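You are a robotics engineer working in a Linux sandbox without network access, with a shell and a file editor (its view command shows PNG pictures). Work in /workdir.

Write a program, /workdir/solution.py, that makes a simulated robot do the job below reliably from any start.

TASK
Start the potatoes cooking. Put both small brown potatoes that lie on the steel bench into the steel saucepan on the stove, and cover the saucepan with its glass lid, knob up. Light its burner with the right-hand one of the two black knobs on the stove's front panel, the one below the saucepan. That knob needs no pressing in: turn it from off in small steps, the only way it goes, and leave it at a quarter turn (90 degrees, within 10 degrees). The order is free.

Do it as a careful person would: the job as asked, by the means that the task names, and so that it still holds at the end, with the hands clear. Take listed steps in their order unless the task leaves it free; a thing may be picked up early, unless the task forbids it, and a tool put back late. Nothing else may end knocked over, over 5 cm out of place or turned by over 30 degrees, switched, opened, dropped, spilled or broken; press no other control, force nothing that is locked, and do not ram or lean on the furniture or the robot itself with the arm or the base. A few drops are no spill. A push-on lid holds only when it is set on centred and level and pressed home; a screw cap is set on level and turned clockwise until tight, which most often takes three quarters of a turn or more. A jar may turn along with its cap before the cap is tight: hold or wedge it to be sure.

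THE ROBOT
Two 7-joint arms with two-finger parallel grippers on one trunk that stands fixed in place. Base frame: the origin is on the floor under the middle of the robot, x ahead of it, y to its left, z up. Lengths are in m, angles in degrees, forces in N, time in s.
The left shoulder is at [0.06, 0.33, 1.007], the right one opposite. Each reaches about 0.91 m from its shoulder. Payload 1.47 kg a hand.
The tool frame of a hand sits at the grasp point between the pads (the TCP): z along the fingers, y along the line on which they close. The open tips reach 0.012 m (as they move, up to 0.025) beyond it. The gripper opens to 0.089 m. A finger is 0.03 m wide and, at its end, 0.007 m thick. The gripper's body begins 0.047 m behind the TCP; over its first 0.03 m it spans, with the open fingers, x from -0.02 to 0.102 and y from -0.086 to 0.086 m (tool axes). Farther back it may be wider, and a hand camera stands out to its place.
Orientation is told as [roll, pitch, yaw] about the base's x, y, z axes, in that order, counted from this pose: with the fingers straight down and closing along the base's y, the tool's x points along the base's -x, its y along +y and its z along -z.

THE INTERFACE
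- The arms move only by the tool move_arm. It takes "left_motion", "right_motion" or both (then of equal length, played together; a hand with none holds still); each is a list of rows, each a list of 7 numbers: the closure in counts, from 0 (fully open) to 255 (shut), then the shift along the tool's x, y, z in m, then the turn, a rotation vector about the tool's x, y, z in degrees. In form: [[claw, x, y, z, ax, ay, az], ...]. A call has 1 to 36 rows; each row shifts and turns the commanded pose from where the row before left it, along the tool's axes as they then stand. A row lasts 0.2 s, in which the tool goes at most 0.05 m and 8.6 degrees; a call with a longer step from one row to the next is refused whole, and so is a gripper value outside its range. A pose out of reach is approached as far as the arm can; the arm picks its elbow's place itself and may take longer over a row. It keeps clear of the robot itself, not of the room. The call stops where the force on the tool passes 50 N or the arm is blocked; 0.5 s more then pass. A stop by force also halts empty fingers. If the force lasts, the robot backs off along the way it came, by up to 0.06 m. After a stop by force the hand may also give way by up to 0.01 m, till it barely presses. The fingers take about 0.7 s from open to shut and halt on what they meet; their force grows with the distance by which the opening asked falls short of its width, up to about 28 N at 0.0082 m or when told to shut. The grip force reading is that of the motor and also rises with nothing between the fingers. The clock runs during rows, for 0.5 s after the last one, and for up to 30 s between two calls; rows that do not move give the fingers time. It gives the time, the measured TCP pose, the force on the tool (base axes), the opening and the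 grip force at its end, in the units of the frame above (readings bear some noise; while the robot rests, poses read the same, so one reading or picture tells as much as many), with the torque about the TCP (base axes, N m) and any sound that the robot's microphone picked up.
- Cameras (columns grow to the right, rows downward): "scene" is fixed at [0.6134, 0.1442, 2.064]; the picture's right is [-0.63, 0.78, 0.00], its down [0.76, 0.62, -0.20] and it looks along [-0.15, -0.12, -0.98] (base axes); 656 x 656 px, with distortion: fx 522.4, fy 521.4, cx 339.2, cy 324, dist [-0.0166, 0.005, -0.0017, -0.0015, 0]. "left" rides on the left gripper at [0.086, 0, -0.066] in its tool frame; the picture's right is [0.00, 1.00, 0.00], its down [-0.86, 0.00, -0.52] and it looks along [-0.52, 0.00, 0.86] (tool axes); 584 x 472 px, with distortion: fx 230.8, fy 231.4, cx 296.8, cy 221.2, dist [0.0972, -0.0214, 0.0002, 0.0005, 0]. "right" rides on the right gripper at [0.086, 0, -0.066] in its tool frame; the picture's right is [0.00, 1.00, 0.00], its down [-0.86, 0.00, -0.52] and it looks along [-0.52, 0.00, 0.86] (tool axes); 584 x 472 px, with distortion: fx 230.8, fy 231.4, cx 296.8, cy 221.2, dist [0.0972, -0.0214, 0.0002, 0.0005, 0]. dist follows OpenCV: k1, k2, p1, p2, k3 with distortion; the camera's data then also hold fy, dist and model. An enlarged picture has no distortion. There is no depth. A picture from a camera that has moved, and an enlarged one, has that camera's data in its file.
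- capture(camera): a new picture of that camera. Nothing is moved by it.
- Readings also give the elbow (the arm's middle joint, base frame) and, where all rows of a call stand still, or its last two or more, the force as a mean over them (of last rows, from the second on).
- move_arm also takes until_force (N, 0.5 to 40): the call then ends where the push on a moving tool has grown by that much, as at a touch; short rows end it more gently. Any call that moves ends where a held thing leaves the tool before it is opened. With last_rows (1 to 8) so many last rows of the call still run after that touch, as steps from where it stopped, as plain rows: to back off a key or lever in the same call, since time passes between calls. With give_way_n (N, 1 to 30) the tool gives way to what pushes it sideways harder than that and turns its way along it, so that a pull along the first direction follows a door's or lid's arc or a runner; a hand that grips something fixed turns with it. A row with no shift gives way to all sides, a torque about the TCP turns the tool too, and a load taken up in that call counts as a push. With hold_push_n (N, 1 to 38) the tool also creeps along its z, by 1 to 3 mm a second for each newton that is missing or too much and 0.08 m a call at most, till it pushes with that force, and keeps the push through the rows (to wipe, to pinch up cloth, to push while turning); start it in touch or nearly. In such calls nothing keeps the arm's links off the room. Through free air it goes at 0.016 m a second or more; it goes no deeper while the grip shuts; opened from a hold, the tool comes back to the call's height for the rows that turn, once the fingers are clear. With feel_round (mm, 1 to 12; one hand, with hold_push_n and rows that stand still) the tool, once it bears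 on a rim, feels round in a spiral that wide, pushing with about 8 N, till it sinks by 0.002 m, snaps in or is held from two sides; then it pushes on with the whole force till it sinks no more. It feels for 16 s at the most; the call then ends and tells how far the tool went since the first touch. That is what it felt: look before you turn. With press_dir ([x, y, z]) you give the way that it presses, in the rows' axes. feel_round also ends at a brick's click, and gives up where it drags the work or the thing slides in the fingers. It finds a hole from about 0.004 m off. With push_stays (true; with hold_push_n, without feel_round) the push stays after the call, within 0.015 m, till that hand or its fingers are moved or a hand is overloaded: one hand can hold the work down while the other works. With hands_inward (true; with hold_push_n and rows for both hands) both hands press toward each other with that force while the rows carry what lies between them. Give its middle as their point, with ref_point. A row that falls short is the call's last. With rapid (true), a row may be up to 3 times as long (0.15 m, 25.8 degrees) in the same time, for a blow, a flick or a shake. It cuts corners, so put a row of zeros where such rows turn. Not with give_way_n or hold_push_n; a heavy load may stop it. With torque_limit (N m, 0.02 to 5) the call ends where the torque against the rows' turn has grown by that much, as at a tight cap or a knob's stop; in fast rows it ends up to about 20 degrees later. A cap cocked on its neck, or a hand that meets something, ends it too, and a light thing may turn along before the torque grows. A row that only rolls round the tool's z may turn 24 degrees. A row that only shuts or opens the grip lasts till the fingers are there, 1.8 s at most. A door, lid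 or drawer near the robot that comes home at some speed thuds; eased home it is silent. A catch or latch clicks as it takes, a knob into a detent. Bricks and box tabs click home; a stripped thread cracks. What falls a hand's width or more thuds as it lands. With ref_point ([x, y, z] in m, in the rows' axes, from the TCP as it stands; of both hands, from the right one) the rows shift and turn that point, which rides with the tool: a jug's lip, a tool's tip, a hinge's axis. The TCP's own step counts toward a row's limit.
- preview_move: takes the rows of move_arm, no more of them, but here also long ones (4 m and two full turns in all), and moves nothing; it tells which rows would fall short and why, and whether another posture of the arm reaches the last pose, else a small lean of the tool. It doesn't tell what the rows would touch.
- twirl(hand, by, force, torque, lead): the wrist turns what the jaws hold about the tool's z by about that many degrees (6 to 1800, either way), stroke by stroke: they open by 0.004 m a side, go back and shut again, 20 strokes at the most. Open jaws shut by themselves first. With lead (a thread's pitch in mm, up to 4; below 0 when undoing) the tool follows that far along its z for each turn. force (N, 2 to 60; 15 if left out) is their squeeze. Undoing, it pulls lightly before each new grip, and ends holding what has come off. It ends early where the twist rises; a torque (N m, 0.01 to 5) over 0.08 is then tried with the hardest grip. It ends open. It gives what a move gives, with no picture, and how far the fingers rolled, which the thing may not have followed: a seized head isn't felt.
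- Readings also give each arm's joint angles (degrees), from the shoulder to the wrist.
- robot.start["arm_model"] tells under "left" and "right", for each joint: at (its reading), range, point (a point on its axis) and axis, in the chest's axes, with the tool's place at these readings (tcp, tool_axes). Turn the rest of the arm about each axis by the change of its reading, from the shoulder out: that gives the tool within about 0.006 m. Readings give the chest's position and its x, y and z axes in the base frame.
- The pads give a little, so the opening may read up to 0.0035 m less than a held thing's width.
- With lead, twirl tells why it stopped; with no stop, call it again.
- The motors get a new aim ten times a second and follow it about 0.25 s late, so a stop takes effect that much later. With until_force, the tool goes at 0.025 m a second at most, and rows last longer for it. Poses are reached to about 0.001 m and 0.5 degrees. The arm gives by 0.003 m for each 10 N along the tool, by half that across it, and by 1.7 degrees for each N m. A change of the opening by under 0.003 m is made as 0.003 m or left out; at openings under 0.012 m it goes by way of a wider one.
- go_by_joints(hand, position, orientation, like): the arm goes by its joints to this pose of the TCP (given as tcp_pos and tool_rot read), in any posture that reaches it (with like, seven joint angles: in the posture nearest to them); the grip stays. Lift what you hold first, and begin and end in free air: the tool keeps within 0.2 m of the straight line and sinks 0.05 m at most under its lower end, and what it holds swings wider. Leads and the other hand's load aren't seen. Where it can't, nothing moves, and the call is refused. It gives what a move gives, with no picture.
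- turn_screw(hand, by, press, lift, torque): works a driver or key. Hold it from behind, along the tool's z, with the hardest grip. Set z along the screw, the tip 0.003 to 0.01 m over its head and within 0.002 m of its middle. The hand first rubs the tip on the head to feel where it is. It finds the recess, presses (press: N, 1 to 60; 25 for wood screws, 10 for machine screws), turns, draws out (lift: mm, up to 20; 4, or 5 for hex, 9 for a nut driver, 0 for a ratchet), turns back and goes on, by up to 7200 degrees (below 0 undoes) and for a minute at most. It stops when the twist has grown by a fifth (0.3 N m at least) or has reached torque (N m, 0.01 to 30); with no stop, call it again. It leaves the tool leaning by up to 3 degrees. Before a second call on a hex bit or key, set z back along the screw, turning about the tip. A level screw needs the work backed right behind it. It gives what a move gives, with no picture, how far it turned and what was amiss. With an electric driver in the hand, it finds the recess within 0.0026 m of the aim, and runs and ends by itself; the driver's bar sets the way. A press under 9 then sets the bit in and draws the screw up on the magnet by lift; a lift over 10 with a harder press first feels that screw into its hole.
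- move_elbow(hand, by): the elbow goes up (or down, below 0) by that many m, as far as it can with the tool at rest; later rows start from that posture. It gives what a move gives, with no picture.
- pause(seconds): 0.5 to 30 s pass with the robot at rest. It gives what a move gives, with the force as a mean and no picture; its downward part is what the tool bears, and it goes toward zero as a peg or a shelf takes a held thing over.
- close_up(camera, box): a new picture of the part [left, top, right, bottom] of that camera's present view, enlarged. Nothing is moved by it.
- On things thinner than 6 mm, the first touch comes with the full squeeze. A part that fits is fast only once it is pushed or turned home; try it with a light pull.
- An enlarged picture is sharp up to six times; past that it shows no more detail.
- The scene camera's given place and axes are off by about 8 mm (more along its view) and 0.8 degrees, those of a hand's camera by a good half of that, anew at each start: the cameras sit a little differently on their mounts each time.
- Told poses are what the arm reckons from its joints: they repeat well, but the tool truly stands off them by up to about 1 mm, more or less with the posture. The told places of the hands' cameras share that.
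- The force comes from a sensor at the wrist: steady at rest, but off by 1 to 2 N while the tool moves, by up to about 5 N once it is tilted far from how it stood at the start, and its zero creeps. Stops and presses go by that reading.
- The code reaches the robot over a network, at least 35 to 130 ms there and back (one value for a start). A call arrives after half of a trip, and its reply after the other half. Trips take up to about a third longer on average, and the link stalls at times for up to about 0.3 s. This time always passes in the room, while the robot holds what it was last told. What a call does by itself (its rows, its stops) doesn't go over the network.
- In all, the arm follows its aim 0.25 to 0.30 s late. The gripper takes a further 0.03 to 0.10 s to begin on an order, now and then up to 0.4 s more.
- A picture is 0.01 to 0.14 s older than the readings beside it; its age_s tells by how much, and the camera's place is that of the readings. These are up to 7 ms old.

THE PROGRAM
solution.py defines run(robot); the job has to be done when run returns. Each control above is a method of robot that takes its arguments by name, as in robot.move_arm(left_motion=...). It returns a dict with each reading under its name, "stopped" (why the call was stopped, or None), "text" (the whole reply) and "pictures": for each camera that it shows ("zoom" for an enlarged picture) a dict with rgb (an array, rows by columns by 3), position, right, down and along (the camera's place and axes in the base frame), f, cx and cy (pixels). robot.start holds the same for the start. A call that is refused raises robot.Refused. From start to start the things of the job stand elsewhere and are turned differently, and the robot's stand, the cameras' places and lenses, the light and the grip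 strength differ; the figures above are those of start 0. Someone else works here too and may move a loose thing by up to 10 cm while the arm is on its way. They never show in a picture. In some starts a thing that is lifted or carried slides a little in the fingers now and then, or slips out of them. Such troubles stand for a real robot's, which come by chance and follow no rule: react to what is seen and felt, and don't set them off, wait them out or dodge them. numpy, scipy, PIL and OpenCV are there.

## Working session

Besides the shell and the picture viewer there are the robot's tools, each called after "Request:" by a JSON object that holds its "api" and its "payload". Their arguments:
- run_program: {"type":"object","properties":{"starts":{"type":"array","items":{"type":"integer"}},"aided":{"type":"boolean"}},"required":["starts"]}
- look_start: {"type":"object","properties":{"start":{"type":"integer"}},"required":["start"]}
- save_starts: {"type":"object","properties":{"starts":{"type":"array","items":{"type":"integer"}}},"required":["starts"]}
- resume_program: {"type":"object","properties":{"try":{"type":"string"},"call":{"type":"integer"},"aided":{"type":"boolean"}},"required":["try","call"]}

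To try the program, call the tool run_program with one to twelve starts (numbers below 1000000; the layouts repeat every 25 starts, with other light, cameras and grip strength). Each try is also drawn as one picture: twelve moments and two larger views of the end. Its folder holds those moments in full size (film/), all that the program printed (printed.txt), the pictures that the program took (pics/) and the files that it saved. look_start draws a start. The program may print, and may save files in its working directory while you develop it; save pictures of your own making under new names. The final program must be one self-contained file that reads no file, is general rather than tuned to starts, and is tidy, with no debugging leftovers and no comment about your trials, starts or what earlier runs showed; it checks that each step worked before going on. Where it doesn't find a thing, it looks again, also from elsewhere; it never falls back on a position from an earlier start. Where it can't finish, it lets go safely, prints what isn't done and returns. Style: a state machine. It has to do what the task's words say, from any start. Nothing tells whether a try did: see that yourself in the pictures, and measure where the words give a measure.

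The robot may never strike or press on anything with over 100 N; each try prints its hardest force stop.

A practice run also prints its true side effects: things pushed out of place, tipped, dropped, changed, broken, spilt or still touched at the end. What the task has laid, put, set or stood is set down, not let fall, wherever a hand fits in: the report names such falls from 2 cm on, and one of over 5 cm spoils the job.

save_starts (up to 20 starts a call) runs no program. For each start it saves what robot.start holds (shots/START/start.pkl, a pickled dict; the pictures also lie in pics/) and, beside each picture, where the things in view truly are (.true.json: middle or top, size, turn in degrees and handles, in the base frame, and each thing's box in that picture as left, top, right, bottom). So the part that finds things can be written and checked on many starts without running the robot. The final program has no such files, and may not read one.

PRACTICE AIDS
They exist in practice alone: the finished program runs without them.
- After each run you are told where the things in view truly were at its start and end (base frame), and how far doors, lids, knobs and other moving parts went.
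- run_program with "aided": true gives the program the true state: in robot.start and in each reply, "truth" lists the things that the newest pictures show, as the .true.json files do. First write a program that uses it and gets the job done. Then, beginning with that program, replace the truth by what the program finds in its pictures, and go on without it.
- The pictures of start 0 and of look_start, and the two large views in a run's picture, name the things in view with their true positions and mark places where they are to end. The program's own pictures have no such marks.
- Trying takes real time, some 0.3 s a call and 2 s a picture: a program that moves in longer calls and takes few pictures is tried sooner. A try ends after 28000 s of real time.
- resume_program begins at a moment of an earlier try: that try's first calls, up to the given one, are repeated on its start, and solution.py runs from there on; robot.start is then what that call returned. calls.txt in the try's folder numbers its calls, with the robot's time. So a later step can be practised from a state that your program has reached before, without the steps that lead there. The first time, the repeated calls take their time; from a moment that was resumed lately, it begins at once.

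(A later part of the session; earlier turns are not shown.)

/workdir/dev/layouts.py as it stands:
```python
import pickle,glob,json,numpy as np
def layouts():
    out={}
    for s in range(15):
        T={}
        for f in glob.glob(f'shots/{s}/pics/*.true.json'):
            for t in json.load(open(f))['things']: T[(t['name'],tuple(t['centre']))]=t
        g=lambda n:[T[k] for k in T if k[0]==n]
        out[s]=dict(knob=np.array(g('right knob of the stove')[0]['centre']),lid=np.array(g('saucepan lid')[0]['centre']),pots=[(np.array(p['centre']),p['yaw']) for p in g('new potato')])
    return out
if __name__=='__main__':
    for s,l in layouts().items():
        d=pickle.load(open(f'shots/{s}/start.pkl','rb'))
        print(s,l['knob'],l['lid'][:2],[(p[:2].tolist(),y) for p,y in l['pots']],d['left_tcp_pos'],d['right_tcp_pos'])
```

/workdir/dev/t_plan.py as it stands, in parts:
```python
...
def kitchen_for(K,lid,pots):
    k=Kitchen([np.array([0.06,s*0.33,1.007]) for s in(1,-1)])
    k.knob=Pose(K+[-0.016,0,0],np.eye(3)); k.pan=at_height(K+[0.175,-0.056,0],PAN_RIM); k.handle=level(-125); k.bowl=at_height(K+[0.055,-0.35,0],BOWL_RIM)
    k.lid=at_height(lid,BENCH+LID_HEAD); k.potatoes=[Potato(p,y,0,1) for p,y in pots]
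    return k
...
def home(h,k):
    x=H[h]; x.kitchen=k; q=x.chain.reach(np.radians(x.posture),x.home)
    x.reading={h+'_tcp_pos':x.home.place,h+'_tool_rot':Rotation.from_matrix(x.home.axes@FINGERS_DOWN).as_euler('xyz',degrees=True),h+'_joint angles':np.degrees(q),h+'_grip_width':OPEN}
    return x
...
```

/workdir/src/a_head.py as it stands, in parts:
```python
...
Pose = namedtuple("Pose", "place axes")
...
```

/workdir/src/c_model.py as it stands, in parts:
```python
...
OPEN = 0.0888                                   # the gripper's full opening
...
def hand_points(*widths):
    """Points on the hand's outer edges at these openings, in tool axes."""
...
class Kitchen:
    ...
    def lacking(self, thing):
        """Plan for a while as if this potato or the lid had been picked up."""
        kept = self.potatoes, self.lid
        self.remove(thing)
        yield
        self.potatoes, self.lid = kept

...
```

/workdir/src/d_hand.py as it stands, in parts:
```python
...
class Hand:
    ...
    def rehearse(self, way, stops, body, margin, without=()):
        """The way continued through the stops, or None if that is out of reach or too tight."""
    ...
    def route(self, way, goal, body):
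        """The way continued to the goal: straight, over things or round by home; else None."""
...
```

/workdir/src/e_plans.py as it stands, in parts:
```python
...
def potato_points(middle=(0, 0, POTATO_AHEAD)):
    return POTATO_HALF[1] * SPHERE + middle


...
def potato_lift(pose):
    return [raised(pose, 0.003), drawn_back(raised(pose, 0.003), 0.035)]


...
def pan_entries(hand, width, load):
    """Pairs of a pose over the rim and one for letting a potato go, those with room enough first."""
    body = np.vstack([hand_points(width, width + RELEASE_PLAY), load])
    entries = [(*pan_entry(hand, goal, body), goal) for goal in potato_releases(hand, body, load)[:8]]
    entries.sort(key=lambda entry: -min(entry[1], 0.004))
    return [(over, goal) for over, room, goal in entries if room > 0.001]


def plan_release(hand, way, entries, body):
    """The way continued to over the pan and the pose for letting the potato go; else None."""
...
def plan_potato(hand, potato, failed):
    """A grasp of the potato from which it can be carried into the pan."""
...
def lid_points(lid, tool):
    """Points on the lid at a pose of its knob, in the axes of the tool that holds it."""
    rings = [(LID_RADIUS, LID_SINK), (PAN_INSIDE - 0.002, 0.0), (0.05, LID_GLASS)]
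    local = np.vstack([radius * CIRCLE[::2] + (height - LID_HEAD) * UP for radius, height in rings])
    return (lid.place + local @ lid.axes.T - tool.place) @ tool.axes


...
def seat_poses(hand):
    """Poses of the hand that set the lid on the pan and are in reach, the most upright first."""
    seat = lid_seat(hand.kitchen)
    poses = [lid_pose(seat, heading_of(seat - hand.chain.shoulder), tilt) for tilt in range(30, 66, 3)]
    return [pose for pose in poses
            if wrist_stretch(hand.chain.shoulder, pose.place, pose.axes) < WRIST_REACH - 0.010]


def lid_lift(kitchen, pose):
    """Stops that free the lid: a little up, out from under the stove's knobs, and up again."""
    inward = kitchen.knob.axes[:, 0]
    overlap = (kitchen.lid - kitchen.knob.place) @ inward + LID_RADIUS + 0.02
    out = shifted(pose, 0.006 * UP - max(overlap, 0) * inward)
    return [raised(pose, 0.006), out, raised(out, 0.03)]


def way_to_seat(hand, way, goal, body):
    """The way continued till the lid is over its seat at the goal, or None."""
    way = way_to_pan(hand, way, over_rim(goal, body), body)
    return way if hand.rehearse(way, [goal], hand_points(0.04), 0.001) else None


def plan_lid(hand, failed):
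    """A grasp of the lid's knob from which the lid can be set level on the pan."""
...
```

```bash
cd /workdir && cat src/e_plans.py
```

```text
# ---------------------------------------------------------------- grasps and ways

Grasp = namedtuple("Grasp", "pose opening hover shallow", defaults=[False])
POTATO_AHEAD = 0.010                            # a held potato's middle lies this far beyond the TCP
RELEASE_PLAY = 0.010                            # by so much the fingers open inside the pan
LID_HELD = np.array([-0.005, 0.0, 0.012])       # the middle of a held lid's knob, in tool axes
SPHERE = np.vstack([np.cos(lift) * CIRCLE[::6] + np.sin(lift) * UP for lift in np.linspace(-1.4, 1.4, 6)])


def untried(grasps, failed):
    """The grasps, with those like one that has failed put last."""
    return sorted(grasps, key=lambda grasp: sum(alike(grasp.pose, other.pose, 0.015, 18) for other in failed))


def potato_points(middle=(0, 0, POTATO_AHEAD)):
    return POTATO_HALF[1] * SPHERE + middle


def potato_grasps(hand, potato):
    """Ways to set the fingers about a potato that touch nothing else, the best first."""
    choices = []
    outward = heading_of(potato.place - hand.chain.shoulder)
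    twists, tilts = np.array(list(product(range(0, 360, 10), (-40, -20, 0, 15, 30, 40, 50, 60)))).T
    axes = np.array([hand_axes(potato.heading + twist, tilt) for twist, tilt in zip(twists, tilts)])
    across = 2 * np.hypot(POTATO_HALF[0] * np.sin(np.radians(twists)), POTATO_HALF[1] * np.cos(np.radians(twists)))
    awkward = (1.5 * abs(np.sin(np.radians(twists))) + abs(tilts - 10) / 50
               + 0.5 * (1 - np.cos(np.radians(potato.heading + twists - outward))))
    for opening, ahead in product((OPEN, 0.066, 0.054), (POTATO_AHEAD, 0.016, 0.023)):
        points = hand_points(opening, 2 * POTATO_HALF[1]) @ axes.transpose(0, 2, 1)
        places = potato.place - ahead * axes[:, :, 2]
        lowest = potato.place[2] - POTATO_HALF[2] + 0.003 - points[..., 2].min(1)
        places[:, 2] = np.maximum(places[:, 2], lowest)
        room = hand.kitchen.room(places[:, None] + points, [id(potato)]).min(1)
        costs = (awkward + 12 * (OPEN - opening) + 150 * (ahead - POTATO_AHEAD)
                 + 60 * np.maximum(0.025 - room, 0) + 400 * np.maximum(0.007 - room, 0))
        for index in np.flatnonzero((room > 0.002) & (opening > across + 0.011)):
            pose = Pose(places[index], axes[index])
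            choices.append((costs[index], Grasp(pose, opening, drawn_back(pose, 0.06), ahead > POTATO_AHEAD)))
    return [grasp for _, grasp in sorted(choices, key=lambda choice: choice[0])]


def potato_lift(pose):
    return [raised(pose, 0.003), drawn_back(raised(pose, 0.003), 0.035)]


def potato_slide(hand, potato):
    """The level shift that takes a potato, held where it lies, farthest from other things."""
    kitchen = hand.kitchen
    shifts = np.vstack([reach * CIRCLE[::3] for reach in (0.04, 0.07)])
    shifts = shifts[kitchen.from_edge(potato.place + shifts) > 0.04]
    points = hand.pose.place + hand.body() @ hand.pose.axes.T
    on_the_way = [kitchen.room(points + share * shifts[:, None]).min(1) for share in np.linspace(0.15, 1, 7)]
    merit = 5 * np.minimum(on_the_way, 0.005).min(0) + np.minimum(kitchen.room(potato.place + shifts), 0.07)
    return shifts[merit.argmax()]


def potato_releases(hand, body, load):
    """Poses for letting a held potato go close over the pan's floor, the best first."""
    kitchen, choices = hand.kitchen, []
    outward = heading_of(kitchen.pan - hand.chain.shoulder)
    for swing, tilt, roll in product((-20, 0, 20), (12, 20, 27, 34, 40, 45), (-55, -30, 0, 30, 55)):
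        axes = hand_axes(outward + swing, tilt, roll)
        points, held = body @ axes.T, load @ axes.T
        points = points[points[:, 2] < 0.08]

        def merit(places, _):
            placed = places[:, None] + points
            room = kitchen.from_pan(placed).min(1)
            fall = places[:, 2] + held[:, 2].min() - PAN_FLOOR
            aside = apart(places + held.mean(0), kitchen.pan) * (not kitchen.in_pan)
            possible = ((wrist_stretch(hand.chain.shoulder, places, axes) < WRIST_REACH)
                        & (places[:, 2] + points[:, 2].min() > PAN_FLOOR))
            return (np.minimum(room, 0.009) - 2 * np.maximum(0.005 - room, 0) - ~possible
                    - 0.2 * fall - np.maximum(fall - 0.012, 0) + 0.2 * np.minimum(aside, 0.05)
                    + 0.5 * np.minimum(kitchen.from_potatoes_in_pan(placed).min(1), 0.004))

        middle = at_height(kitchen.pan - held.mean(0), PAN_FLOOR + 0.009 - points[:, 2].min())
        place, value = grid_search(merit, middle, [((0.048, 0.048, 0.008), 0.008), ([0.004] * 3, 0.002)])
        choices.append((value, Pose(place, axes)))
    return [pose for value, pose in sorted(choices, key=lambda choice: -choice[0]) if value > -0.5]


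def over_rim(goal, body):
    """The goal raised till all is over the pan's rim."""
    return raised(goal, PAN_RIM + 0.015 - (goal.place + body @ goal.axes.T)[:, 2].min())


def pan_entry(hand, goal, body):
    """The pose over the rim with the roomiest straight way to a goal in the pan, and that room."""
    tops = lattice(over_rim(goal, body).place, (0.07, 0.07, 0), 0.007).reshape(-1, 3)
    tops = tops[wrist_stretch(hand.chain.shoulder, tops, goal.axes) < WRIST_REACH]
    points = body @ goal.axes.T
    points = goal.place + points[points[:, 2] < 0.08]
    placed = [points + share * (tops - goal.place)[:, None] for share in np.linspace(0, 1, 12)]
    rooms = np.minimum([hand.kitchen.from_pan(step).min(1) for step in placed], 0.012)
    passing = np.minimum([hand.kitchen.from_potatoes_in_pan(step).min(1) for step in placed[:5]], 0.008)
    best = (rooms.min(0) + rooms.mean(0) + passing.mean(0)).argmax()
    return Pose(tops[best], goal.axes), rooms[:, best].min()


def way_to_pan(hand, way, over, body):
    """The way continued low to the stove's front, up there, and on to a pose over the pan."""
    knob, points = hand.kitchen.knob, body @ over.axes.T
    beyond = ((over.place + points - knob.place) @ knob.axes[:, 0])[points[:, 2] < 0.06].max()
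    front = shifted(over, -(beyond + 0.02) * knob.axes[:, 0])
    foot = Pose(at_height(front.place, BENCH + 0.04 - points[:, 2].min()), over.axes)
    return hand.rehearse(hand.route(way, foot, body), [front, over], body, 0.010)


def pan_entries(hand, width, load):
    """Pairs of a pose over the rim and one for letting a potato go, those with room enough first."""
    body = np.vstack([hand_points(width, width + RELEASE_PLAY), load])
    entries = [(*pan_entry(hand, goal, body), goal) for goal in potato_releases(hand, body, load)[:8]]
    entries.sort(key=lambda entry: -min(entry[1], 0.004))
    return [(over, goal) for over, room, goal in entries if room > 0.001]


def plan_release(hand, way, entries, body):
    """The way continued to over the pan and the pose for letting the potato go; else None."""
    for over, goal in entries:
        onward = way_to_pan(hand, way, over, body)
        if hand.rehearse(onward, [goal], hand_points(0.04), 0.0):
            return onward, goal
    return None


def plan_potato(hand, potato, failed):
    """A grasp of the potato from which it can be carried into the pan."""
    entries = pan_entries(hand, 0.04, potato_points())
    carrying = np.vstack([hand_points(0.04), potato_points()])
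    for grasp in untried(potato_grasps(hand, potato)[:300], failed)[:60]:
        body = hand_points(grasp.opening)
        way = hand.route(hand.here, grasp.hover, body)
        way = hand.rehearse(way, [grasp.pose], body, 0.001, [id(potato)])
        with hand.kitchen.lacking(potato):
            way = hand.rehearse(way, potato_lift(grasp.pose), hand_points(0.04), 0.001)
            if way and (grasp.shallow or plan_release(hand, way, entries, carrying)):
                return grasp
    raise Trouble("no grasp of the potato leads to the pan")


def lid_points(lid, tool):
    """Points on the lid at a pose of its knob, in the axes of the tool that holds it."""
    rings = [(LID_RADIUS, LID_SINK), (PAN_INSIDE - 0.002, 0.0), (0.05, LID_GLASS)]
    local = np.vstack([radius * CIRCLE[::2] + (height - LID_HEAD) * UP for radius, height in rings])
    return (lid.place + local @ lid.axes.T - tool.place) @ tool.axes


def lid_pose(head, heading, tilt):
    axes = hand_axes(heading, tilt)
    return Pose(head - axes @ LID_HELD, axes)


def lid_grasp(pose):
    return Grasp(pose, OPEN, raised(drawn_back(pose, 0.04), 0.02))


def lid_seat(kitchen):
    """Where the middle of the lid's knob is when the lid sits on the pan."""
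    return kitchen.pan + (LID_HEAD - LID_SINK) * UP


def seat_poses(hand):
    """Poses of the hand that set the lid on the pan and are in reach, the most upright first."""
    seat = lid_seat(hand.kitchen)
    poses = [lid_pose(seat, heading_of(seat - hand.chain.shoulder), tilt) for tilt in range(30, 66, 3)]
    return [pose for pose in poses
            if wrist_stretch(hand.chain.shoulder, pose.place, pose.axes) < WRIST_REACH - 0.010]


def lid_lift(kitchen, pose):
    """Stops that free the lid: a little up, out from under the stove's knobs, and up again."""
    inward = kitchen.knob.axes[:, 0]
    overlap = (kitchen.lid - kitchen.knob.place) @ inward + LID_RADIUS + 0.02
    out = shifted(pose, 0.006 * UP - max(overlap, 0) * inward)
    return [raised(pose, 0.006), out, raised(out, 0.03)]


def way_to_seat(hand, way, goal, body):
    """The way continued till the lid is over its seat at the goal, or None."""
    way = way_to_pan(hand, way, over_rim(goal, body), body)
    return way if hand.rehearse(way, [goal], hand_points(0.04), 0.001) else None


def plan_lid(hand, failed):
    """A grasp of the lid's knob from which the lid can be set level on the pan."""
    kitchen = hand.kitchen
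    for goal in seat_poses(hand):
        load = lid_points(Pose(lid_seat(kitchen), np.eye(3)), goal)
        outward = heading_of(goal.axes[:, 2])
        headings = sorted(range(-105, 120, 15), key=lambda heading: abs(heading - outward))
        grasps = [lid_grasp(lid_pose(kitchen.lid, heading, 180 - lean_of(goal))) for heading in headings]
        for grasp in untried(grasps, failed):
            way = hand.route(hand.here, grasp.hover, hand_points(OPEN))
            way = hand.rehearse(way, [grasp.pose], hand_points(OPEN, 0.04), 0.008, ["lid"])
            way = hand.rehearse(way, lid_lift(kitchen, grasp.pose), hand_points(0.04), 0.008, ["lid"])
            with kitchen.lacking(kitchen.lid):
                if way and way_to_seat(hand, way, goal, np.vstack([hand_points(0.04), load])):
                    return grasp
    raise Trouble("no grasp of the lid leads to the pan")


def knob_pose(knob, angle, depth=0.009):
    """The hand on the knob's bar, with the tips this deep on it, when the knob has this angle."""
    axes = knob.axes @ hand_axes(0, 78 - angle / 9, -angle)
    tips = knob.place + depth * knob.axes[:, 0]
    return Pose(tips - finger_tip(0.008) * axes[:, 2], axes)
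```

```bash
cd /workdir && sed -n 1,420p src/f_job.py
```

```text
# ---------------------------------------------------------------- the state machine

def viewpoints(tilt, *stands):
    return [Pose(np.array(place), hand_axes(heading, tilt)) for place, heading in stands]


STOVE_VIEWS = viewpoints(62, ((0.50, -0.10, 1.17), 10), ((0.52, -0.26, 1.20), 35), ((0.50, 0.02, 1.20), -5))
POTATO_VIEWS = viewpoints(35, ((0.38, -0.36, 1.12), 0), ((0.38, 0.05, 1.12), 20), ((0.55, -0.48, 1.14), -10))
LID_VIEWS = viewpoints(35, ((0.36, 0.40, 1.12), 0), ((0.38, 0.05, 1.12), -20), ((0.40, -0.12, 1.14), -40))
PAN_VIEWS = viewpoints(50, ((-0.09, -0.04, 0.11), 20), ((-0.07, -0.07, 0.13), 35))       # from the pan
KNOB_VIEWS = viewpoints(62, ((-0.34, 0.10, -0.06), 10), ((-0.36, 0.16, -0.05), 0), ((-0.31, 0.04, -0.07), 20))
BENCH_MIDDLE = np.array([0.47, -0.03, BENCH])
BENCH_SPAN = (0.29, 0.63)
MOST_VISITS = 20                                # to any one state
MOST_TROUBLES = 12

AFTER_TROUBLE = {"approach_potato": "find_potato", "take_potato": "find_potato", "free_potato": "find_potato",
                 "carry_potato": "count_potatoes", "release_potato": "count_potatoes",
                 "count_potatoes": "find_pan",
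                 "find_lid": "check_lid", "approach_lid": "find_lid", "take_lid": "find_lid",
                 "carry_lid": "find_lid", "set_lid": "check_lid", "check_lid": "find_lid",
                 "retake_lid": "check_lid", "turn_knob": "check_knob"}


class Job:
    """Each state is a method that does one step, checks it and names the next state."""

    def __init__(self, robot):
        self.kitchen = Kitchen([])
        self.left, self.right = (Hand(robot, name, self.kitchen) for name in ("left", "right"))
        self.kitchen.shoulders = [self.left.chain.shoulder, self.right.chain.shoulder]
        self.visits = Counter()
        self.undone = ["potatoes", "lid", "knob"]
        self.delivered = 0                      # potatoes let go inside the pan
        self.potato = None                      # the one that is being fetched
        self.grasp = None
        self.failed = []                        # grasps that did not work
        self.release = None                     # the pose for letting it go
        self.held_lid = None                    # the pose of the lid's knob in tool axes
        self.knob_angle = 0.0

    def in_turn(self, state, choices):
        """A different choice at each visit to a state."""
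        return choices[(self.visits[state] - 1) % len(choices)]

    def finish(self, part):
        if part in self.undone:
            self.undone.remove(part)

    # the stove

    def see_pan(self, view, near, span, needed):
        """Note where a view shows the pan; a place near the known one is averaged with it."""
        pan, clarity = fit_pan(view, near, span)
        note("pan", pan, clarity)
        if clarity < needed:
            raise Trouble("the saucepan does not show where it should")
        known = self.kitchen.pan
        self.kitchen.pan = (pan + known) / 2 if known is not None and apart(pan, known) < 0.006 else pan

    def clear_view(self):
        self.left.go_home()
        self.see_lid(self.left.look(), BENCH_MIDDLE, BENCH_SPAN)
        self.left.go_aside()
        return "find_pan"

    def find_pan(self):
        hand, kitchen = self.right, self.kitchen
        hand.go_home()
        views = [hand.look()]
        for pose in self.in_turn("find_pan", list(combinations(STOVE_VIEWS, 2))):
            hand.go(pose)
            views.append(hand.look())
        rough = find_pan(views[1:], (0.72, -0.05), (0.2, 0.3))
        hand.go(shifted(PAN_VIEWS[0], rough))
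        self.see_pan(hand.look(), rough, 0.03, 0.33)
        kitchen.handle = find_handle(views[:2], kitchen.pan)
        kitchen.bowl = find_bowl(views, kitchen.pan + (-0.1, -0.3, 0), (0.2, 0.2))
        note("handle", heading_of(kitchen.handle), "bowl", kitchen.bowl)
        return "find_knobs"

    def find_knobs(self):
        hand, pan = self.right, self.kitchen.pan
        hand.go_home()
        hand.go(shifted(self.in_turn("find_knobs", KNOB_VIEWS), pan))
        view = hand.look()
        marks = []
        for rough in upright_marks(view, pan + (-0.2, 0.2, 0), 0.3)[:4]:
            marks += upright_marks(hand.look_closer(view, rough, 0.05), rough, 0.015)[:1]
        for right, left in product(marks, marks):
            if 0.2 < left[1] - right[1] < 0.4 and abs(left[0] - right[0]) < 0.06 and abs(right[1] - pan[1]) < 0.12:
                self.kitchen.knob = Pose(at_height(right, KNOB_AXIS), turn("z", heading_of(left - right) - 90))
                note("knob", right, heading_of(left - right) - 90)
                return "find_potato"
        raise Trouble("the stove's two knobs do not show")

    # the potatoes

    def see_potatoes(self, view, near, span):
        """The potatoes that a view shows on the free part of the bench."""
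        seen = find_potatoes(view, at_height(near, BENCH + POTATO_HALF[2]), span)
        loose = [id(potato) for potato in self.kitchen.potatoes] + ["lid", "knob"]
        note("seen", [(p.place[:2], round(p.heading), round(float(p.contrast), 2)) for p in seen])
        return [potato for potato in seen if potato.contrast > 0.3 and self.kitchen.room(potato.place, loose) > 0]

    def follow_potato(self, span):
        """Look for the chosen potato again and note where it is; give how far off it was, or None."""
        old, kitchen = self.potato, self.kitchen
        others = [potato for potato in kitchen.potatoes if potato is not old]
        seen = [potato for potato in self.see_potatoes(self.right.look(), old.place, (span, span))
                if all(apart(potato.place, other.place) > 0.02 for other in others)]
        if not seen:
            return None
        self.potato = min(seen, key=lambda potato: apart(potato.place, old.place))
        kitchen.potatoes = others + [self.potato]
        return self.potato.place - old.place

    def find_potato(self):
        hand, kitchen = self.right, self.kitchen
        hand.go_home()
        hand.grip(OPEN)
        found = []
        for pose in [hand.home] + POTATO_VIEWS:
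            hand.go(pose)
            view = hand.look()
            if pose is hand.home:
                self.see_lid(view, BENCH_MIDDLE, BENCH_SPAN)
            found += [potato for potato in self.see_potatoes(view, BENCH_MIDDLE, BENCH_SPAN)
                      if all(apart(potato.place, other.place) > 0.03 for other in found)]
            if len(found) >= max(2 - len(kitchen.in_pan), 1):
                break
        kitchen.potatoes = found
        if not found and max(self.delivered, len(kitchen.in_pan)) >= 2:
            self.finish("potatoes")
            return "find_lid"
        if not found:
            raise Trouble("no potato shows on the bench")
        self.potato = max(found, key=lambda potato: min(kitchen.room(potato.place, [id(potato)]), 0.07))
        hand.go_home()
        return "approach_potato"

    def approach_potato(self):
        hand = self.right
        grasp = plan_potato(hand, self.potato, self.failed)
        hand.grip(grasp.opening)
        hand.go(grasp.hover)
        shift = self.follow_potato(0.16)
        if shift is None:
            self.failed.append(grasp)
            raise Trouble("the potato does not show where it was")
        points = grasp.pose.place + hand_points(grasp.opening) @ grasp.pose.axes.T
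        before, after = (self.kitchen.room(at, [id(self.potato)]).min() for at in (points, points + shift))
        if np.linalg.norm(shift) > 0.012 or after < min(before - 0.001, 0.007):
            return "approach_potato"
        self.grasp = grasp._replace(pose=shifted(grasp.pose, shift), hover=shifted(grasp.hover, shift))
        return "take_potato"

    def take_potato(self):
        hand, grasp = self.right, self.grasp
        hand.follow([grasp.hover])
        if hand.feel(grasp.pose, 5) > 0.006:
            raise Trouble("the fingers met something on the way to the potato")
        shift = self.follow_potato(0.08)
        if shift is not None and np.linalg.norm(shift) > 0.007:
            hand.follow([grasp.hover])
            return "approach_potato"
        hand.grip(0)
        if not 0.025 < hand.width < 0.056:
            hand.grip(grasp.opening)
            raise Trouble("the fingers did not get the potato")
        hand.load = potato_points((self.potato.place - hand.pose.place) @ hand.pose.axes * (1, 0, 1))
        self.kitchen.remove(self.potato)
        if grasp.shallow:
            return "free_potato"
        hand.follow(potato_lift(hand.aim), 0.01)
        return "carry_potato"

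    def free_potato(self):
        """Slide a potato that only the finger tips could reach to where it can be gripped well."""
        hand = self.right
        shift = potato_slide(hand, self.potato)
        hand.follow([raised(hand.aim, 0.002), shifted(hand.aim, shift + 0.002 * UP)], 0.006)
        hand.let_go(0.025)
        hand.draw_back()
        return "find_potato"

    def carry_potato(self):
        hand = self.right
        plan = plan_release(hand, hand.here, pan_entries(hand, hand.width, hand.load), hand.body())
        if plan is None:
            raise Trouble("no way leads the potato into the pan")
        way, self.release = plan
        hand.follow(way.stops[1:])
        return "release_potato"

    def release_potato(self):
        hand, over, goal = self.right, self.right.aim, self.release
        if pan_has_moved(hand.look(), self.kitchen.pan):
            raise Trouble("the saucepan has moved")
        inward = heading_of(self.kitchen.pan - goal.place)
        for shift in [0.0] + [0.006 * level(inward + side) for side in (0, 90, -90)]:
            short = hand.feel(shifted(goal, shift), 4)
            note("short", short)
            if not hand.holds():
                raise Trouble("the potato has slipped out of the fingers")
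            if hand.pose.place[2] - goal.place[2] < 0.010:
                hand.let_go(RELEASE_PLAY)
                self.delivered += 1
                hand.follow([over], 0.008)
                return "count_potatoes"
            hand.follow([over], 0.008)
        raise Trouble("the hand does not get down into the pan")

    def count_potatoes(self):
        hand, kitchen = self.right, self.kitchen
        for pose in PAN_VIEWS:
            hand.go(shifted(pose, kitchen.pan))
            hand.grip(OPEN)
            view = hand.look()
            self.see_pan(view, kitchen.pan, 0.03, 0.3)
            floor = at_height(kitchen.pan, PAN_FLOOR + POTATO_HALF[2])
            seen = find_potatoes(hand.look_closer(view, floor, 0.14), floor, (0.11, 0.11))
            kitchen.in_pan = [potato for potato in seen if apart(potato.place, floor) < PAN_INSIDE - 0.008]
            note("in pan", [((p.place - floor)[:2], round(float(p.contrast), 2)) for p in seen])
            if len(kitchen.in_pan) >= self.delivered:
                break
        if len(kitchen.in_pan) < 2 or self.delivered < 2:
            return "find_potato"
        kitchen.potatoes = []
        self.finish("potatoes")
        return "find_lid"

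    # the lid

    def see_lid(self, view, near, span):
        """Note where a view shows the lid on the bench; tell whether it does."""
        head, clarity = find_lid(view, at_height(near, BENCH + LID_HEAD), span)
        note("lid", head, clarity)
        if clarity > 0.58:
            self.kitchen.lid = head
        return clarity > 0.58

    def measure_lid(self, near, span=0.014):
        lid, clarity = fit_lid(self.left.look(), near, span)
        note("lid fit", lid.place - near, np.degrees(lid.axes[:2, 2]), clarity)
        if clarity < 0.8:
            raise Trouble("the lid does not show where it should")
        return lid

    def find_lid(self):
        hand = self.left
        self.right.go_aside()
        hand.go_home()
        hand.grip(OPEN)
        for pose in [hand.home] + LID_VIEWS:
            hand.go(pose)
            if self.see_lid(hand.look(), BENCH_MIDDLE, BENCH_SPAN):
                return "sight_pan"
        raise Trouble("the lid does not show on the bench")

    def sight_pan(self):
        """Place the pan once more, with the camera that is to guide the lid."""
        hand, pan = self.left, self.kitchen.pan
        hand.go_home()
        heading = heading_of(pan - hand.chain.shoulder) + self.in_turn("sight_pan", (0, 15, -15))
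        hand.go(Pose(pan - 0.10 * level(heading) + 0.11 * UP, hand_axes(heading, 50)))
        self.see_pan(hand.look(), pan, 0.03, 0.25)
        hand.go_home()
        return "approach_lid"

    def approach_lid(self):
        hand, kitchen = self.left, self.kitchen
        grasp, planned = plan_lid(hand, self.failed), kitchen.lid
        hand.go(grasp.hover)
        view = hand.look()
        if not self.see_lid(view, planned, (0.14, 0.14)):
            raise Trouble("the lid is no longer there")
        if apart(kitchen.lid, planned) > 0.012:
            return "approach_lid"
        self.grasp = lid_grasp(shifted(grasp.pose, kitchen.lid - planned))
        return "take_lid"

    def grip_lid(self):
        """Go in on the lid's knob, see that it is between the fingers, and grip it."""
        hand, kitchen = self.left, self.kitchen
        hand.follow([self.grasp.hover])
        if hand.feel(self.grasp.pose, 5) > 0.004:
            raise Trouble("the fingers met something on the way to the lid's knob")
        lid = self.measure_lid(kitchen.lid)
        if apart(lid.place, kitchen.lid) > 0.006:
            raise Trouble("the lid's knob is not between the fingers")
        hand.follow([shifted(hand.aim, at_height(lid.place - kitchen.lid, 0))])
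        hand.grip(0)
        if not 0.030 < hand.width < 0.046:
            hand.grip(OPEN)
            raise Trouble("the fingers did not get the lid's knob")
        self.hold_lid(Pose(hand.pose.place + hand.pose.axes @ LID_HELD, lid.axes))

    def hold_lid(self, lid):
        tool = self.left.pose
        self.left.load = lid_points(lid, tool)
        self.held_lid = Pose((lid.place - tool.place) @ tool.axes, tool.axes.T @ lid.axes)

    def lid_goal(self, axes):
        """The hand's pose, with these axes, that has the held lid's flange in the pan's mouth."""
        flange = self.held_lid.place - LID_HEAD * self.held_lid.axes[:, 2]
        return Pose(self.kitchen.pan - LID_SINK * UP - axes @ flange, axes)

    def take_lid(self):
        self.grip_lid()
        stops = lid_lift(self.kitchen, self.left.aim)
        self.kitchen.lid = None
        self.left.follow(stops, 0.01)
        return "carry_lid"

    def carry_lid(self):
        hand = self.left
        swing = heading_of(self.kitchen.pan - hand.chain.shoulder) - heading_of(hand.aim.axes[:, 2])
        way = way_to_seat(hand, hand.here, self.lid_goal(turn("z", swing) @ hand.aim.axes), hand.body())
        if way is None:
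            raise Trouble("no way leads the lid to the pan")
        hand.follow(way.stops[1:])
        return "set_lid"

    def set_lid(self):
        hand = self.left
        for _ in range(4):
            self.hold_lid(self.measure_lid(hand.pose.place + hand.pose.axes @ self.held_lid.place))
            lean = np.cross((hand.pose.axes @ self.held_lid.axes)[:, 2], UP)
            goal = self.lid_goal(hand.pose.axes)
            if np.linalg.norm(lean) > 0.06:
                goal = self.lid_goal(Rotation.from_rotvec(lean).as_matrix() @ hand.pose.axes)
            elif apart(goal.place, hand.pose.place) < 0.001:
                break
            over = over_rim(goal, hand.load)
            hand.follow([Pose(hand.aim.place + over.place - hand.pose.place,
                              over.axes @ hand.pose.axes.T @ hand.aim.axes)], 0.004)
        goal = shifted(hand.aim, at_height(goal.place, goal.place[2] - 0.004) - hand.pose.place)
        short = hand.feel(goal, 6, 0.002)
        note("short", short)
        if short > 0.018 or not hand.holds():
            raise Trouble("the lid did not come down on the pan")
        hand.let_go(OPEN)
        hand.follow([lid_grasp(hand.aim).hover], 0.015)
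        return "check_lid"

    def check_lid(self):
        hand, kitchen = self.left, self.kitchen
        seat = lid_seat(kitchen)
        pose = seat_poses(hand)[0]
        hand.grip(OPEN)
        hand.go(lid_grasp(pose).hover)
        lid = self.measure_lid(seat, 0.04)
        kitchen.lid = lid.place
        if lean_of(lid) < 1.6 and apart(lid.place, seat) < 0.005 or self.visits["check_lid"] > 4 and lean_of(lid) < 5:
            self.finish("lid")
            return "change_hands"
        kitchen.pan = kitchen.pan + 0.0007 * level(heading_of(lid.axes[:, 2]))
        self.grasp = lid_grasp(shifted(pose, lid.place - seat))
        return "retake_lid"

    def retake_lid(self):
        self.grip_lid()
        self.kitchen.lid = None
        self.left.follow([raised(self.left.aim, 0.02)], 0.005)
        if self.visits["retake_lid"] == 3:
            raise Trouble("the lid does not seat where the pan was seen")
        return "set_lid"

    # the knob

    def change_hands(self):
        self.left.go_aside()
        self.right.go_home()
        return "check_knob"

    def check_knob(self):
        hand, knob = self.right, self.kitchen.knob
        for back, up in ((0.05, 0.015), (0.07, 0.04), (0.04, 0.0)):
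            hand.go(raised(drawn_back(knob_pose(knob, 0), back), up))
            hand.grip(OPEN)
            zoom = hand.look_closer(hand.look(), knob.place, 0.035)
            self.knob_angle = knob_angle(zoom, knob)
            note("angle", self.knob_angle)
            if self.knob_angle is not None:
                break
        else:
            raise Trouble("the knob's mark does not show")
        if abs(self.knob_angle - KNOB_GOAL) < 5:
            self.finish("knob")
            hand.go_home()
            return None
        if abs(self.knob_angle) < 3:
            self.knob_angle = 0.0
            for mark in upright_marks(zoom, knob.place, 0.012)[:1]:
                self.kitchen.knob = Pose(at_height(mark, KNOB_AXIS), knob.axes)
        return "turn_knob"

    def turn_knob(self):
        hand, knob, start = self.right, self.kitchen.knob, self.knob_angle
        hand.grip(0.024)
        hand.go(drawn_back(knob_pose(knob, start), 0.025))
        if hand.feel(knob_pose(knob, start), 5) > 0.004:
            raise Trouble("the fingers met something on the way to the knob")
        hand.grip(0)
        unladen = hand.told("torque")
        for angle in np.linspace(start, KNOB_GOAL, int(abs(KNOB_GOAL - start) / 10.1) + 2)[1:]:
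            free = hand.width > 0.005 and hand.glide([knob_pose(knob, angle)])
            if not free or np.linalg.norm(hand.told("torque") - unladen) > 1.2:
                hand.grip(0.022)
                raise Trouble("the knob does not follow the fingers")
        hand.grip(0.022)
        hand.follow([drawn_back(hand.aim, 0.04)], 0.01)
        return "check_knob"

    # when a step has not worked

    def put_down(self, hand):
        """Set what the hand holds on a free part of the bench."""
        axes, body = hand.pose.axes, hand.body()
```

```bash
cd /workdir && sed -n '421,$p' src/f_job.py; cat dev/wrap.py dev/ed.py
```

```text
        points = body @ axes.T
        knob = self.kitchen.knob
        middle = at_height(knob.place - 0.15 * knob.axes[:, 0], BENCH + 0.02 - points[:, 2].min())
        spots = lattice(middle, (0.04, 0.34, 0), 0.02).reshape(-1, 3)
        room = self.kitchen.room(spots[:, None] + points).min(1)
        spot = spots[(np.minimum(room, 0.05) - 0.05 * apart(spots, hand.pose.place)).argmax()]
        hand.go(Pose(spot, axes))
        hand.feel(raised(hand.aim, -0.04), 4)
        hand.let_go(0.025)

    def make_safe(self):
        """Leave both hands empty and clear of things."""
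        for hand in (self.left, self.right):
            if hand.holds():
                self.put_down(hand)
            hand.load = hand.load[:0]
            if hand.pose.place[2] < PAN_RIM + 0.09:
                hand.draw_back()


def note(*what):
    NOTES.append(" ".join(str(w) for w in what))


NOTES = []


def run(robot):
    job, state, troubles = Job(robot), "clear_view", 0
    while state and troubles < MOST_TROUBLES and job.visits[state] < MOST_VISITS:
        job.visits[state] += 1
        try:
            state = getattr(job, state)()
        except (Trouble, robot.Refused) as trouble:
            print(f"{state}: {trouble}")
            if state in ("take_potato", "take_lid"):
                job.failed.append(job.grasp)
            state, troubles = AFTER_TROUBLE.get(state, state), troubles + 1
            try:
                job.make_safe()
            except (Trouble, robot.Refused) as further:
                print(f"making safe: {further}")
    print("Not done: " + ", ".join(job.undone) if job.undone else "All done.")

# ---- dev wrapper
import pickle as _pk
np.set_printoptions(precision=4, suppress=True, linewidth=200)
_inner=run
class _Spy:
    def __init__(s,r):
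        s._r=r; s.start=r.start; s.Refused=r.Refused; s.log=[('start',{},r.start)]; s.txt=[]
    def __getattr__(s,n):
        f=getattr(s._r,n)
        def g(**kw):
            import sys
            fr=sys._getframe(1); names=[]
            while fr: names.append(fr.f_code.co_name); fr=fr.f_back
            st=names[names.index('run')-1]
            s.txt+=['      # '+x for x in globals().get('NOTES',[])]; globals().get('NOTES',[]).clear()
            rep=f(**kw); s.log.append((n,kw,rep))
            if n in('move_arm','go_by_joints'):
                h=kw.get('hand') or ('left' if 'left_motion' in kw else 'right')
                s.txt.append(f"[{len(s.log)-1}] {st} {n[:2]} {h[0]} t{rep['time_s']} p{rep[h+'_tcp_pos']} r{rep[h+'_tool_rot']} q{np.round(rep[h+'_joint angles']).astype(int).tolist()} F{rep[h+'_force']} T{rep[h+'_torque']} w{rep[h+'_grip_width']} ".replace(', ',' ')+(('STOP '+rep['stopped']) if rep['stopped'] else '')+' '.join(l for l in rep['text'].split('\n') if 'sound' in l.lower() or 'heard' in l.lower()))
            else: s.txt.append(f"[{len(s.log)-1}] {st} {n}")
            return rep
        return g
def run(robot):
    spy=_Spy(robot)
    try: _inner(spy)
    finally: _pk.dump(spy.log,open('log.pkl','wb')); open('trace.txt','w').write('\n'.join(spy.txt)+'\n')
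def sub(f,a,b):
    s=open(f).read(); assert s.count(a)==1,(f,a,s.count(a)); open(f,'w').write(s.replace(a,b))
def cut(f,a,b,new):
    s=open(f).read(); i=s.index(a); j=s.index(b,i); open(f,'w').write(s[:i]+new+s[j:])
A,V,M,H,P,J=['src/'+x+'.py' for x in('a_head','b_vision','c_model','d_hand','e_plans','f_job')]
```

```bash
cd /workdir && grep -n -E "take_lid|carry_lid|set_lid|lid fit" runs/011_start11/trace.txt | cut -c1-260; cat dev/t_lidplan.py; cat dev/s.py; cat dev/lib.py
```

```text
85:[64] take_lid mo l t153.0 p[0.4374 0.179 0.8934] r[0.3 42.1 135.2] q[69 -30 -55 168 14 -6 -49] F[3.7 -0.1 -2.5] T[-0.19 0.24 -0.26] w0.0888 
86:[65] take_lid mo l t156.0 p[0.4564 0.1595 0.8438] r[0.3 42.1 135.2] q[107 -29 -90 164 13 -20 -52] F[3.8 0.0 -2.6] T[-0.22 0.25 -0.28] w0.0888 
87:[66] take_lid capture
88:      # lid fit [ 0.0005 -0.0003 -0.001 ] [-1.0351  1.0351] 1.539671
89:[67] take_lid mo l t158.7 p[0.4563 0.1597 0.8438] r[0.2 42.1 135.1] q[107 -29 -90 164 13 -20 -52] F[3.7 -0.1 -2.6] T[-0.22 0.22 -0.28] w0.0888 
90:[68] take_lid mo l t160.7 p[0.4563 0.1597 0.8441] r[0.2 42.2 135.1] q[107 -29 -90 164 13 -20 -52] F[3.8 -0.2 -2.5] T[-0.31 0.18 -0.19] w0.0404 
91:[69] take_lid mo l t162.4 p[0.4478 0.16 0.8788] r[0.3 41.9 135.1] q[85 -27 -67 165 14 -12 -48] F[3.8 0.0 -5.5] T[-0.2 0.26 -0.28] w0.0408 
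92:[70] carry_lid mo l t164.0 p[0.4474 0.1575 0.9781] r[0.2 41.9 135.1] q[49 -33 -30 160 10 12 -36] F[3.4 0.0 -3.4] T[-0.25 0.18 -0.25] w0.0 STOP stopped in row 5 (left hand): the held thing left the tool; the commanded pose is now the measured one
105:[80] take_lid mo l t185.8 p[0.4349 0.1824 0.893] r[0.1 41.9 120.3] q[71 -35 -62 163 16 8 -69] F[3.6 -0.6 -2.5] T[-0.18 0.29 -0.28] w0.0888 
106:[81] take_lid mo l t188.8 p[0.4478 0.159 0.8433] r[0.1 41.9 120.2] q[99 -35 -86 160 18 -6 -74] F[3.6 -0.6 -2.6] T[-0.19 0.29 -0.29] w0.0888 
107:[82] take_lid capture
108:      # lid fit [0.     0.     0.0015] [ 0.3451 -1.0353] 1.5467923
109:[83] take_lid mo l t192.0 p[0.4476 0.159 0.8432] r[0.1 41.9 120.2] q[99 -35 -86 161 18 -6 -74] F[3.5 -0.5 -2.7] T[-0.21 0.27 -0.28] w0.0888 
110:[84] take_lid mo l t193.8 p[0.4483 0.1582 0.8434] r[0.0 42.0 120.0] q[99 -35 -86 160 18 -6 -74] F[4.1 0.1 1.5] T[-0.34 0.56 -0.4] w0.0404 
111:[85] take_lid mo l t195.6 p[0.4471 0.1591 0.8789] r[0.0 41.8 120.1] q[85 -33 -72 160 18 2 -69] F[3.6 -0.3 -5.7] T[-0.22 0.29 -0.3] w0.0404 
112:[86] carry_lid mo l t204.6 p[0.7466 -0.1033 1.0924] r[0.0 42.0 147.5] q[20 46 26 50 -25 45 10] F[3.9 0.6 -5.3] T[-0.24 0.23 -0.25] w0.0404 
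113:[87] set_lid capture
114:      # lid fit [-0.002   0.0008 -0.0092] [-2.4096 -3.4423] 1.6161873
115:[88] set_lid mo l t208.3 p[0.7485 -0.1027 1.0991] r[5.4 41.5 151.2] q[19 48 28 47 -22 47 8] F[3.4 0.3 -4.9] T[-0.17 0.24 -0.23] w0.0404 
116:[89] set_lid capture
117:      # lid fit [0. 0. 0.] [-0.     -0.3451] 1.5238798
118:[90] set_lid mo l t214.2 p[0.7492 -0.1027 1.0776] r[5.5 41.8 151.6] q[18 47 27 52 -22 42 10] F[6.0 -0.3 -3.8] T[-0.2 0.14 -0.2] w0.0404 STOP stopped in row 14 (left hand): the force on the tool changed by as much as was asked; the commanded pose now lies o
120:[91] set_lid mo l t215.4 p[0.7486 -0.1037 1.0785] r[5.9 41.5 151.7] q[18 47 27 52 -22 43 9] F[3.6 0.2 -2.5] T[-0.21 0.21 -0.23] w0.0888 
121:[92] set_lid mo l t216.8 p[0.7269 -0.0874 1.1268] r[5.8 41.4 151.7] q[15 40 29 56 -20 46 9] F[3.6 0.1 -2.5] T[-0.2 0.21 -0.24] w0.0888 
124:      # lid fit [0.001  0.     0.0005] [ 0.6902 -0.6902] 1.541517
exec(open('dev/t_plan.py').read().split("if __name__")[0])
for s,l in layouts().items():
    if len(sys.argv)>1 and str(s) not in sys.argv: continue
    k=kitchen_for(l['knob'],l['lid'],[]); L=home('left',k); t0=time.time()
    try: g=plan_lid(L,[]); r=desc(g.pose)
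    except Trouble: r='FAIL'
    print(s,'K',l['knob'][:2],'lid-K',(l['lid']-l['knob'])[:2],r,f'{time.time()-t0:.1f}s')
    if r=='FAIL':
        for goal in seat_poses(L)[:3]:
            load = lid_points(Pose(lid_seat(k), np.eye(3)), goal); out=[]
            for heading in range(-105,120,15):
                grasp = lid_grasp(lid_pose(k.lid, heading, 180 - lean_of(goal)))
                w1 = L.route(L.here, grasp.hover, hand_points(OPEN))
                w2 = L.rehearse(w1, [grasp.pose], hand_points(OPEN, 0.04), 0.008, ["lid"])
                w3 = L.rehearse(w2, lid_lift(k, grasp.pose), hand_points(0.04), 0.008, ["lid"])
                with k.lacking(k.lid):
                    w4= w3 and way_to_pan(L, w3, goal, np.vstack([hand_points(0.04), load]))
                    rm= L.room(w3.stops[-1],np.vstack([hand_points(0.04), load])) if w3 else 0
                out.append(f'{heading}:{sum(map(bool,(w1,w2,w3,w4)))}({rm*1000:.0f})')
            print('   ',desc(goal),' '.join(out))
# short summary of the traces of a run: notes of interest
import sys,glob,re
for d in sorted(glob.glob(f'runs/{sys.argv[1]}_*')):
    t=open(d+'/trace.txt').read().split('\n'); print('==',d[5:])
    for key in sys.argv[2:]:
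        print('  ',key,' | '.join(re.sub(r'(\.\d{4})\d+',r'\1',l.strip()[len(key)+3:]).replace('array','').replace('  ',' ') for l in t if l.strip().startswith('# '+key+' ') and not(key=='lid' and 'fit' in l))[:420])
import glob as _g
for f in sorted(_g.glob('src/[a-e]_*.py')): exec(open(f).read())
import pickle,glob,json,time,sys
np.set_printoptions(precision=1, suppress=True, linewidth=220)
def pose_of(rep,h): return Pose(np.array(rep[h+'_tcp_pos']),turn('xyz',*rep[h+'_tool_rot'])@FINGERS_DOWN)
def load(run):
    """views per hand in order: (kind, View, pose, truth, index)"""
    log=pickle.load(open(run+'/log.pkl','rb')); out={'left':[],'right':[],'scene':[]}
    for h in('left','right'):
        last=log[0][2]; S=[(View(last['pictures'][h]),pose_of(last,h))]; raw=[('start',last['pictures'][h],pose_of(last,h),last.get('truth'),0)]
        for i,(n,kw,rep) in enumerate(log[1:],1):
            if h+'_tcp_pos' in rep: last=rep
            if kw.get('camera')==h:
                pic=rep['pictures'][h if n=='capture' else 'zoom']
                if n=='capture' and len(S)<4 and last[h+'_grip_width']>0.0878: S.append((View(pic),pose_of(last,h)))
                raw.append((n,pic,pose_of(last,h),rep.get('truth'),i))
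        sh=camera_shift(*zip(*S)); out[h+'_shift']=sh
        out[h]=[(n,View(p,sh),ps,t,i) for n,p,ps,t,i in raw]
    out['log']=log
    return out
def true_of(truth,name): return [np.array(t['centre']) for t in truth or [] if t['name']==name]
```

```bash
cd /workdir && cat dev/t_plan.py; ls shots | tr '\n' ' '; ls runs | tr '\n' ' '
```

```text
exec(open('dev/lib.py').read()); sys.path.insert(0,'dev')
from layouts import layouts
np.set_printoptions(precision=3, suppress=True, linewidth=220)
d=pickle.load(open('shots/3/start.pkl','rb'))
class Rb: start=d
def kitchen_for(K,lid,pots):
    k=Kitchen([np.array([0.06,s*0.33,1.007]) for s in(1,-1)])
    k.knob=Pose(K+[-0.016,0,0],np.eye(3)); k.pan=at_height(K+[0.175,-0.056,0],PAN_RIM); k.handle=level(-125); k.bowl=at_height(K+[0.055,-0.35,0],BOWL_RIM)
    k.lid=at_height(lid,BENCH+LID_HEAD); k.potatoes=[Potato(p,y,0,1) for p,y in pots]
    return k
H={h:Hand(Rb,h,None) for h in('left','right')}
def home(h,k):
    x=H[h]; x.kitchen=k; q=x.chain.reach(np.radians(x.posture),x.home)
    x.reading={h+'_tcp_pos':x.home.place,h+'_tool_rot':Rotation.from_matrix(x.home.axes@FINGERS_DOWN).as_euler('xyz',degrees=True),h+'_joint angles':np.degrees(q),h+'_grip_width':OPEN}
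    return x
def desc(p):
    z=p.axes[:,2]; return f"h{heading_of(np.cross(-p.axes[:,1],UP)):.0f} t{np.degrees(np.arccos(-z[2])):.0f}"
if __name__=='__main__':
  for s,l in layouts().items():
    if len(sys.argv)>1 and str(s) not in sys.argv: continue
    k=kitchen_for(l['knob'],l['lid'],l['pots']); R=home('right',k); out=f"{s:2d} K{l['knob'][:2]}"
    for pot in list(k.potatoes):
        t0=time.time()
        try: g=plan_potato(R,pot,[])
        except Trouble: out+=' FAIL'; continue
        out+=f" | {desc(g.pose)} tw{(heading_of(np.cross(-g.pose.axes[:,1],UP))-pot.heading+90)%180-90:.0f} o{g.opening:.3f} held{((pot.place-g.pose.place)@g.pose.axes*1000).round()} room{k.room(g.pose.place+hand_points(g.opening,0.04)@g.pose.axes.T,[id(pot)]).min()*1000:.0f} {time.time()-t0:.1f}s"
    print(out)
0 1 10 11 12 13 14 2 25 26 27 28 29 3 30 31 32 33 34 35 36 37 38 39 4 5 6 7 8 9 003_start3 004_start3 005_start3 006_start0 006_start1 006_start10 006_start11 006_start2 006_start5 006_start7 006_start9 007_start3 008_start3 009_start0 009_start10 009_start4 009_start5 009_start6 009_start9 010_start1 010_start10 010_start2 010_start4 010_start5 010_start7 010_start8 010_start9 011_start10 011_start11 011_start12 011_start13 011_start14 011_start26 011_start29 011_start33 
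```

```bash
cd /workdir && cat > dev/t_low.py <<'EOF'
exec(open('dev/t_plan.py').read().split("if __name__")[0])
def prof(way,n):
    return ' '.join(f'{s.place[2]:.2f}' for s in way.stops[n:])
for s,l in layouts().items():
    k=kitchen_for(l['knob'],l['lid'],[]); L=home('left',k)
    g=plan_lid(L,[]); goal=seat_poses(L)[0]
    way=L.route(L.here,g.hover,hand_points(OPEN)); way=L.rehearse(way,[g.pose]+lid_lift(k,g.pose),hand_points(.04),0.0,['lid']); n=len(way.stops)-1
    load=lid_points(Pose(k.lid,np.eye(3)),g.pose)
    with k.lacking(k.lid):
        w=way_to_seat(L,way,goal,np.vstack([hand_points(0.04), load]))
    out=f'{s:2d} lid {prof(w,n) if w else None}'
    k=kitchen_for(l['knob'],l['lid'],l['pots']); R=home('right',k)
    for pot in list(k.potatoes):
        g=plan_potato(R,pot,[])
        way=R.route(R.here,g.hover,hand_points(g.opening)); way=R.rehearse(way,[g.pose],hand_points(g.opening),0.0,[id(pot)])
        with k.lacking(pot):
            way=R.rehearse(way,potato_lift(g.pose),hand_points(.04),0.0); n=len(way.stops)-1
            p=plan_release(R,way,pan_entries(R,0.04,potato_points()),np.vstack([hand_points(0.04), potato_points()]))
        out+=f' | pot {prof(p[0],n) if p else None}'
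    print(out)
EOF
time python3 dev/t_low.py
```

```text
 0 lid 0.88 0.98 0.98 0.88 1.09 1.09 | pot 0.85 0.85 1.06 1.06 | pot 0.85 0.85 1.06 1.06
 1 lid 0.88 0.98 0.98 0.88 1.09 1.09 | pot 0.85 0.85 1.06 1.06 | pot 0.85 0.85 1.06 1.06
 2 lid 0.88 0.98 0.98 0.88 1.09 1.09 | pot 0.85 0.85 1.06 1.06 | pot 0.84 0.85 1.06 1.06
 3 lid 0.88 0.98 0.98 0.88 1.09 1.09 | pot 0.85 0.85 1.06 1.06 | pot 0.85 0.85 1.06 1.06
 4 lid 0.88 0.98 0.98 0.88 1.09 1.09 | pot 0.84 0.85 1.06 1.06 | pot 0.85 0.85 1.06 1.06
 5 lid 0.88 0.98 0.98 0.88 1.09 1.09 | pot 0.85 0.85 1.06 1.06 | pot 0.85 0.85 1.06 1.06
 6 lid 0.88 0.98 0.98 0.88 1.09 1.09 | pot 0.84 0.85 1.06 1.06 | pot 0.84 0.90 0.90 0.85 1.06 1.06
 7 lid 0.88 0.98 0.98 0.88 1.09 1.09 | pot 0.85 0.85 1.06 1.06 | pot 0.85 1.12 1.12 0.85 1.06 1.06
 8 lid 0.88 0.98 0.98 0.88 1.09 1.09 | pot 0.85 0.85 1.06 1.06 | pot 0.84 0.85 1.06 1.06
 9 lid 0.88 0.98 0.98 0.88 1.09 1.09 | pot 0.84 0.85 1.06 1.06 | pot 0.84 0.90 0.90 0.85 1.06 1.06
10 lid 0.88 0.98 0.98 0.88 1.09 1.09 | pot 0.85 0.90 0.90 0.85 1.06 1.06 | pot 0.85 0.85 1.06 1.06
11 lid 0.88 0.98 0.98 0.88 1.09 1.09 | pot 0.85 0.85 1.06 1.06 | pot 0.85 0.85 1.06 1.06
12 lid 0.88 0.98 0.98 0.88 1.09 1.09 | pot 0.85 0.85 1.06 1.06 | pot 0.84 0.85 1.06 1.06
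13 lid 0.88 0.98 0.98 0.88 1.09 1.09 | pot 0.85 0.85 1.06 1.06 | pot 0.85 0.85 1.06 1.06
14 lid 0.88 0.98 0.98 0.88 1.09 1.09 | pot 0.85 0.90 0.90 0.85 1.06 1.06 | pot 0.85 1.12 1.12 0.85 1.06 1.06
real	6m45.499s
user	6m34.660s
sys	0m10.745s
```

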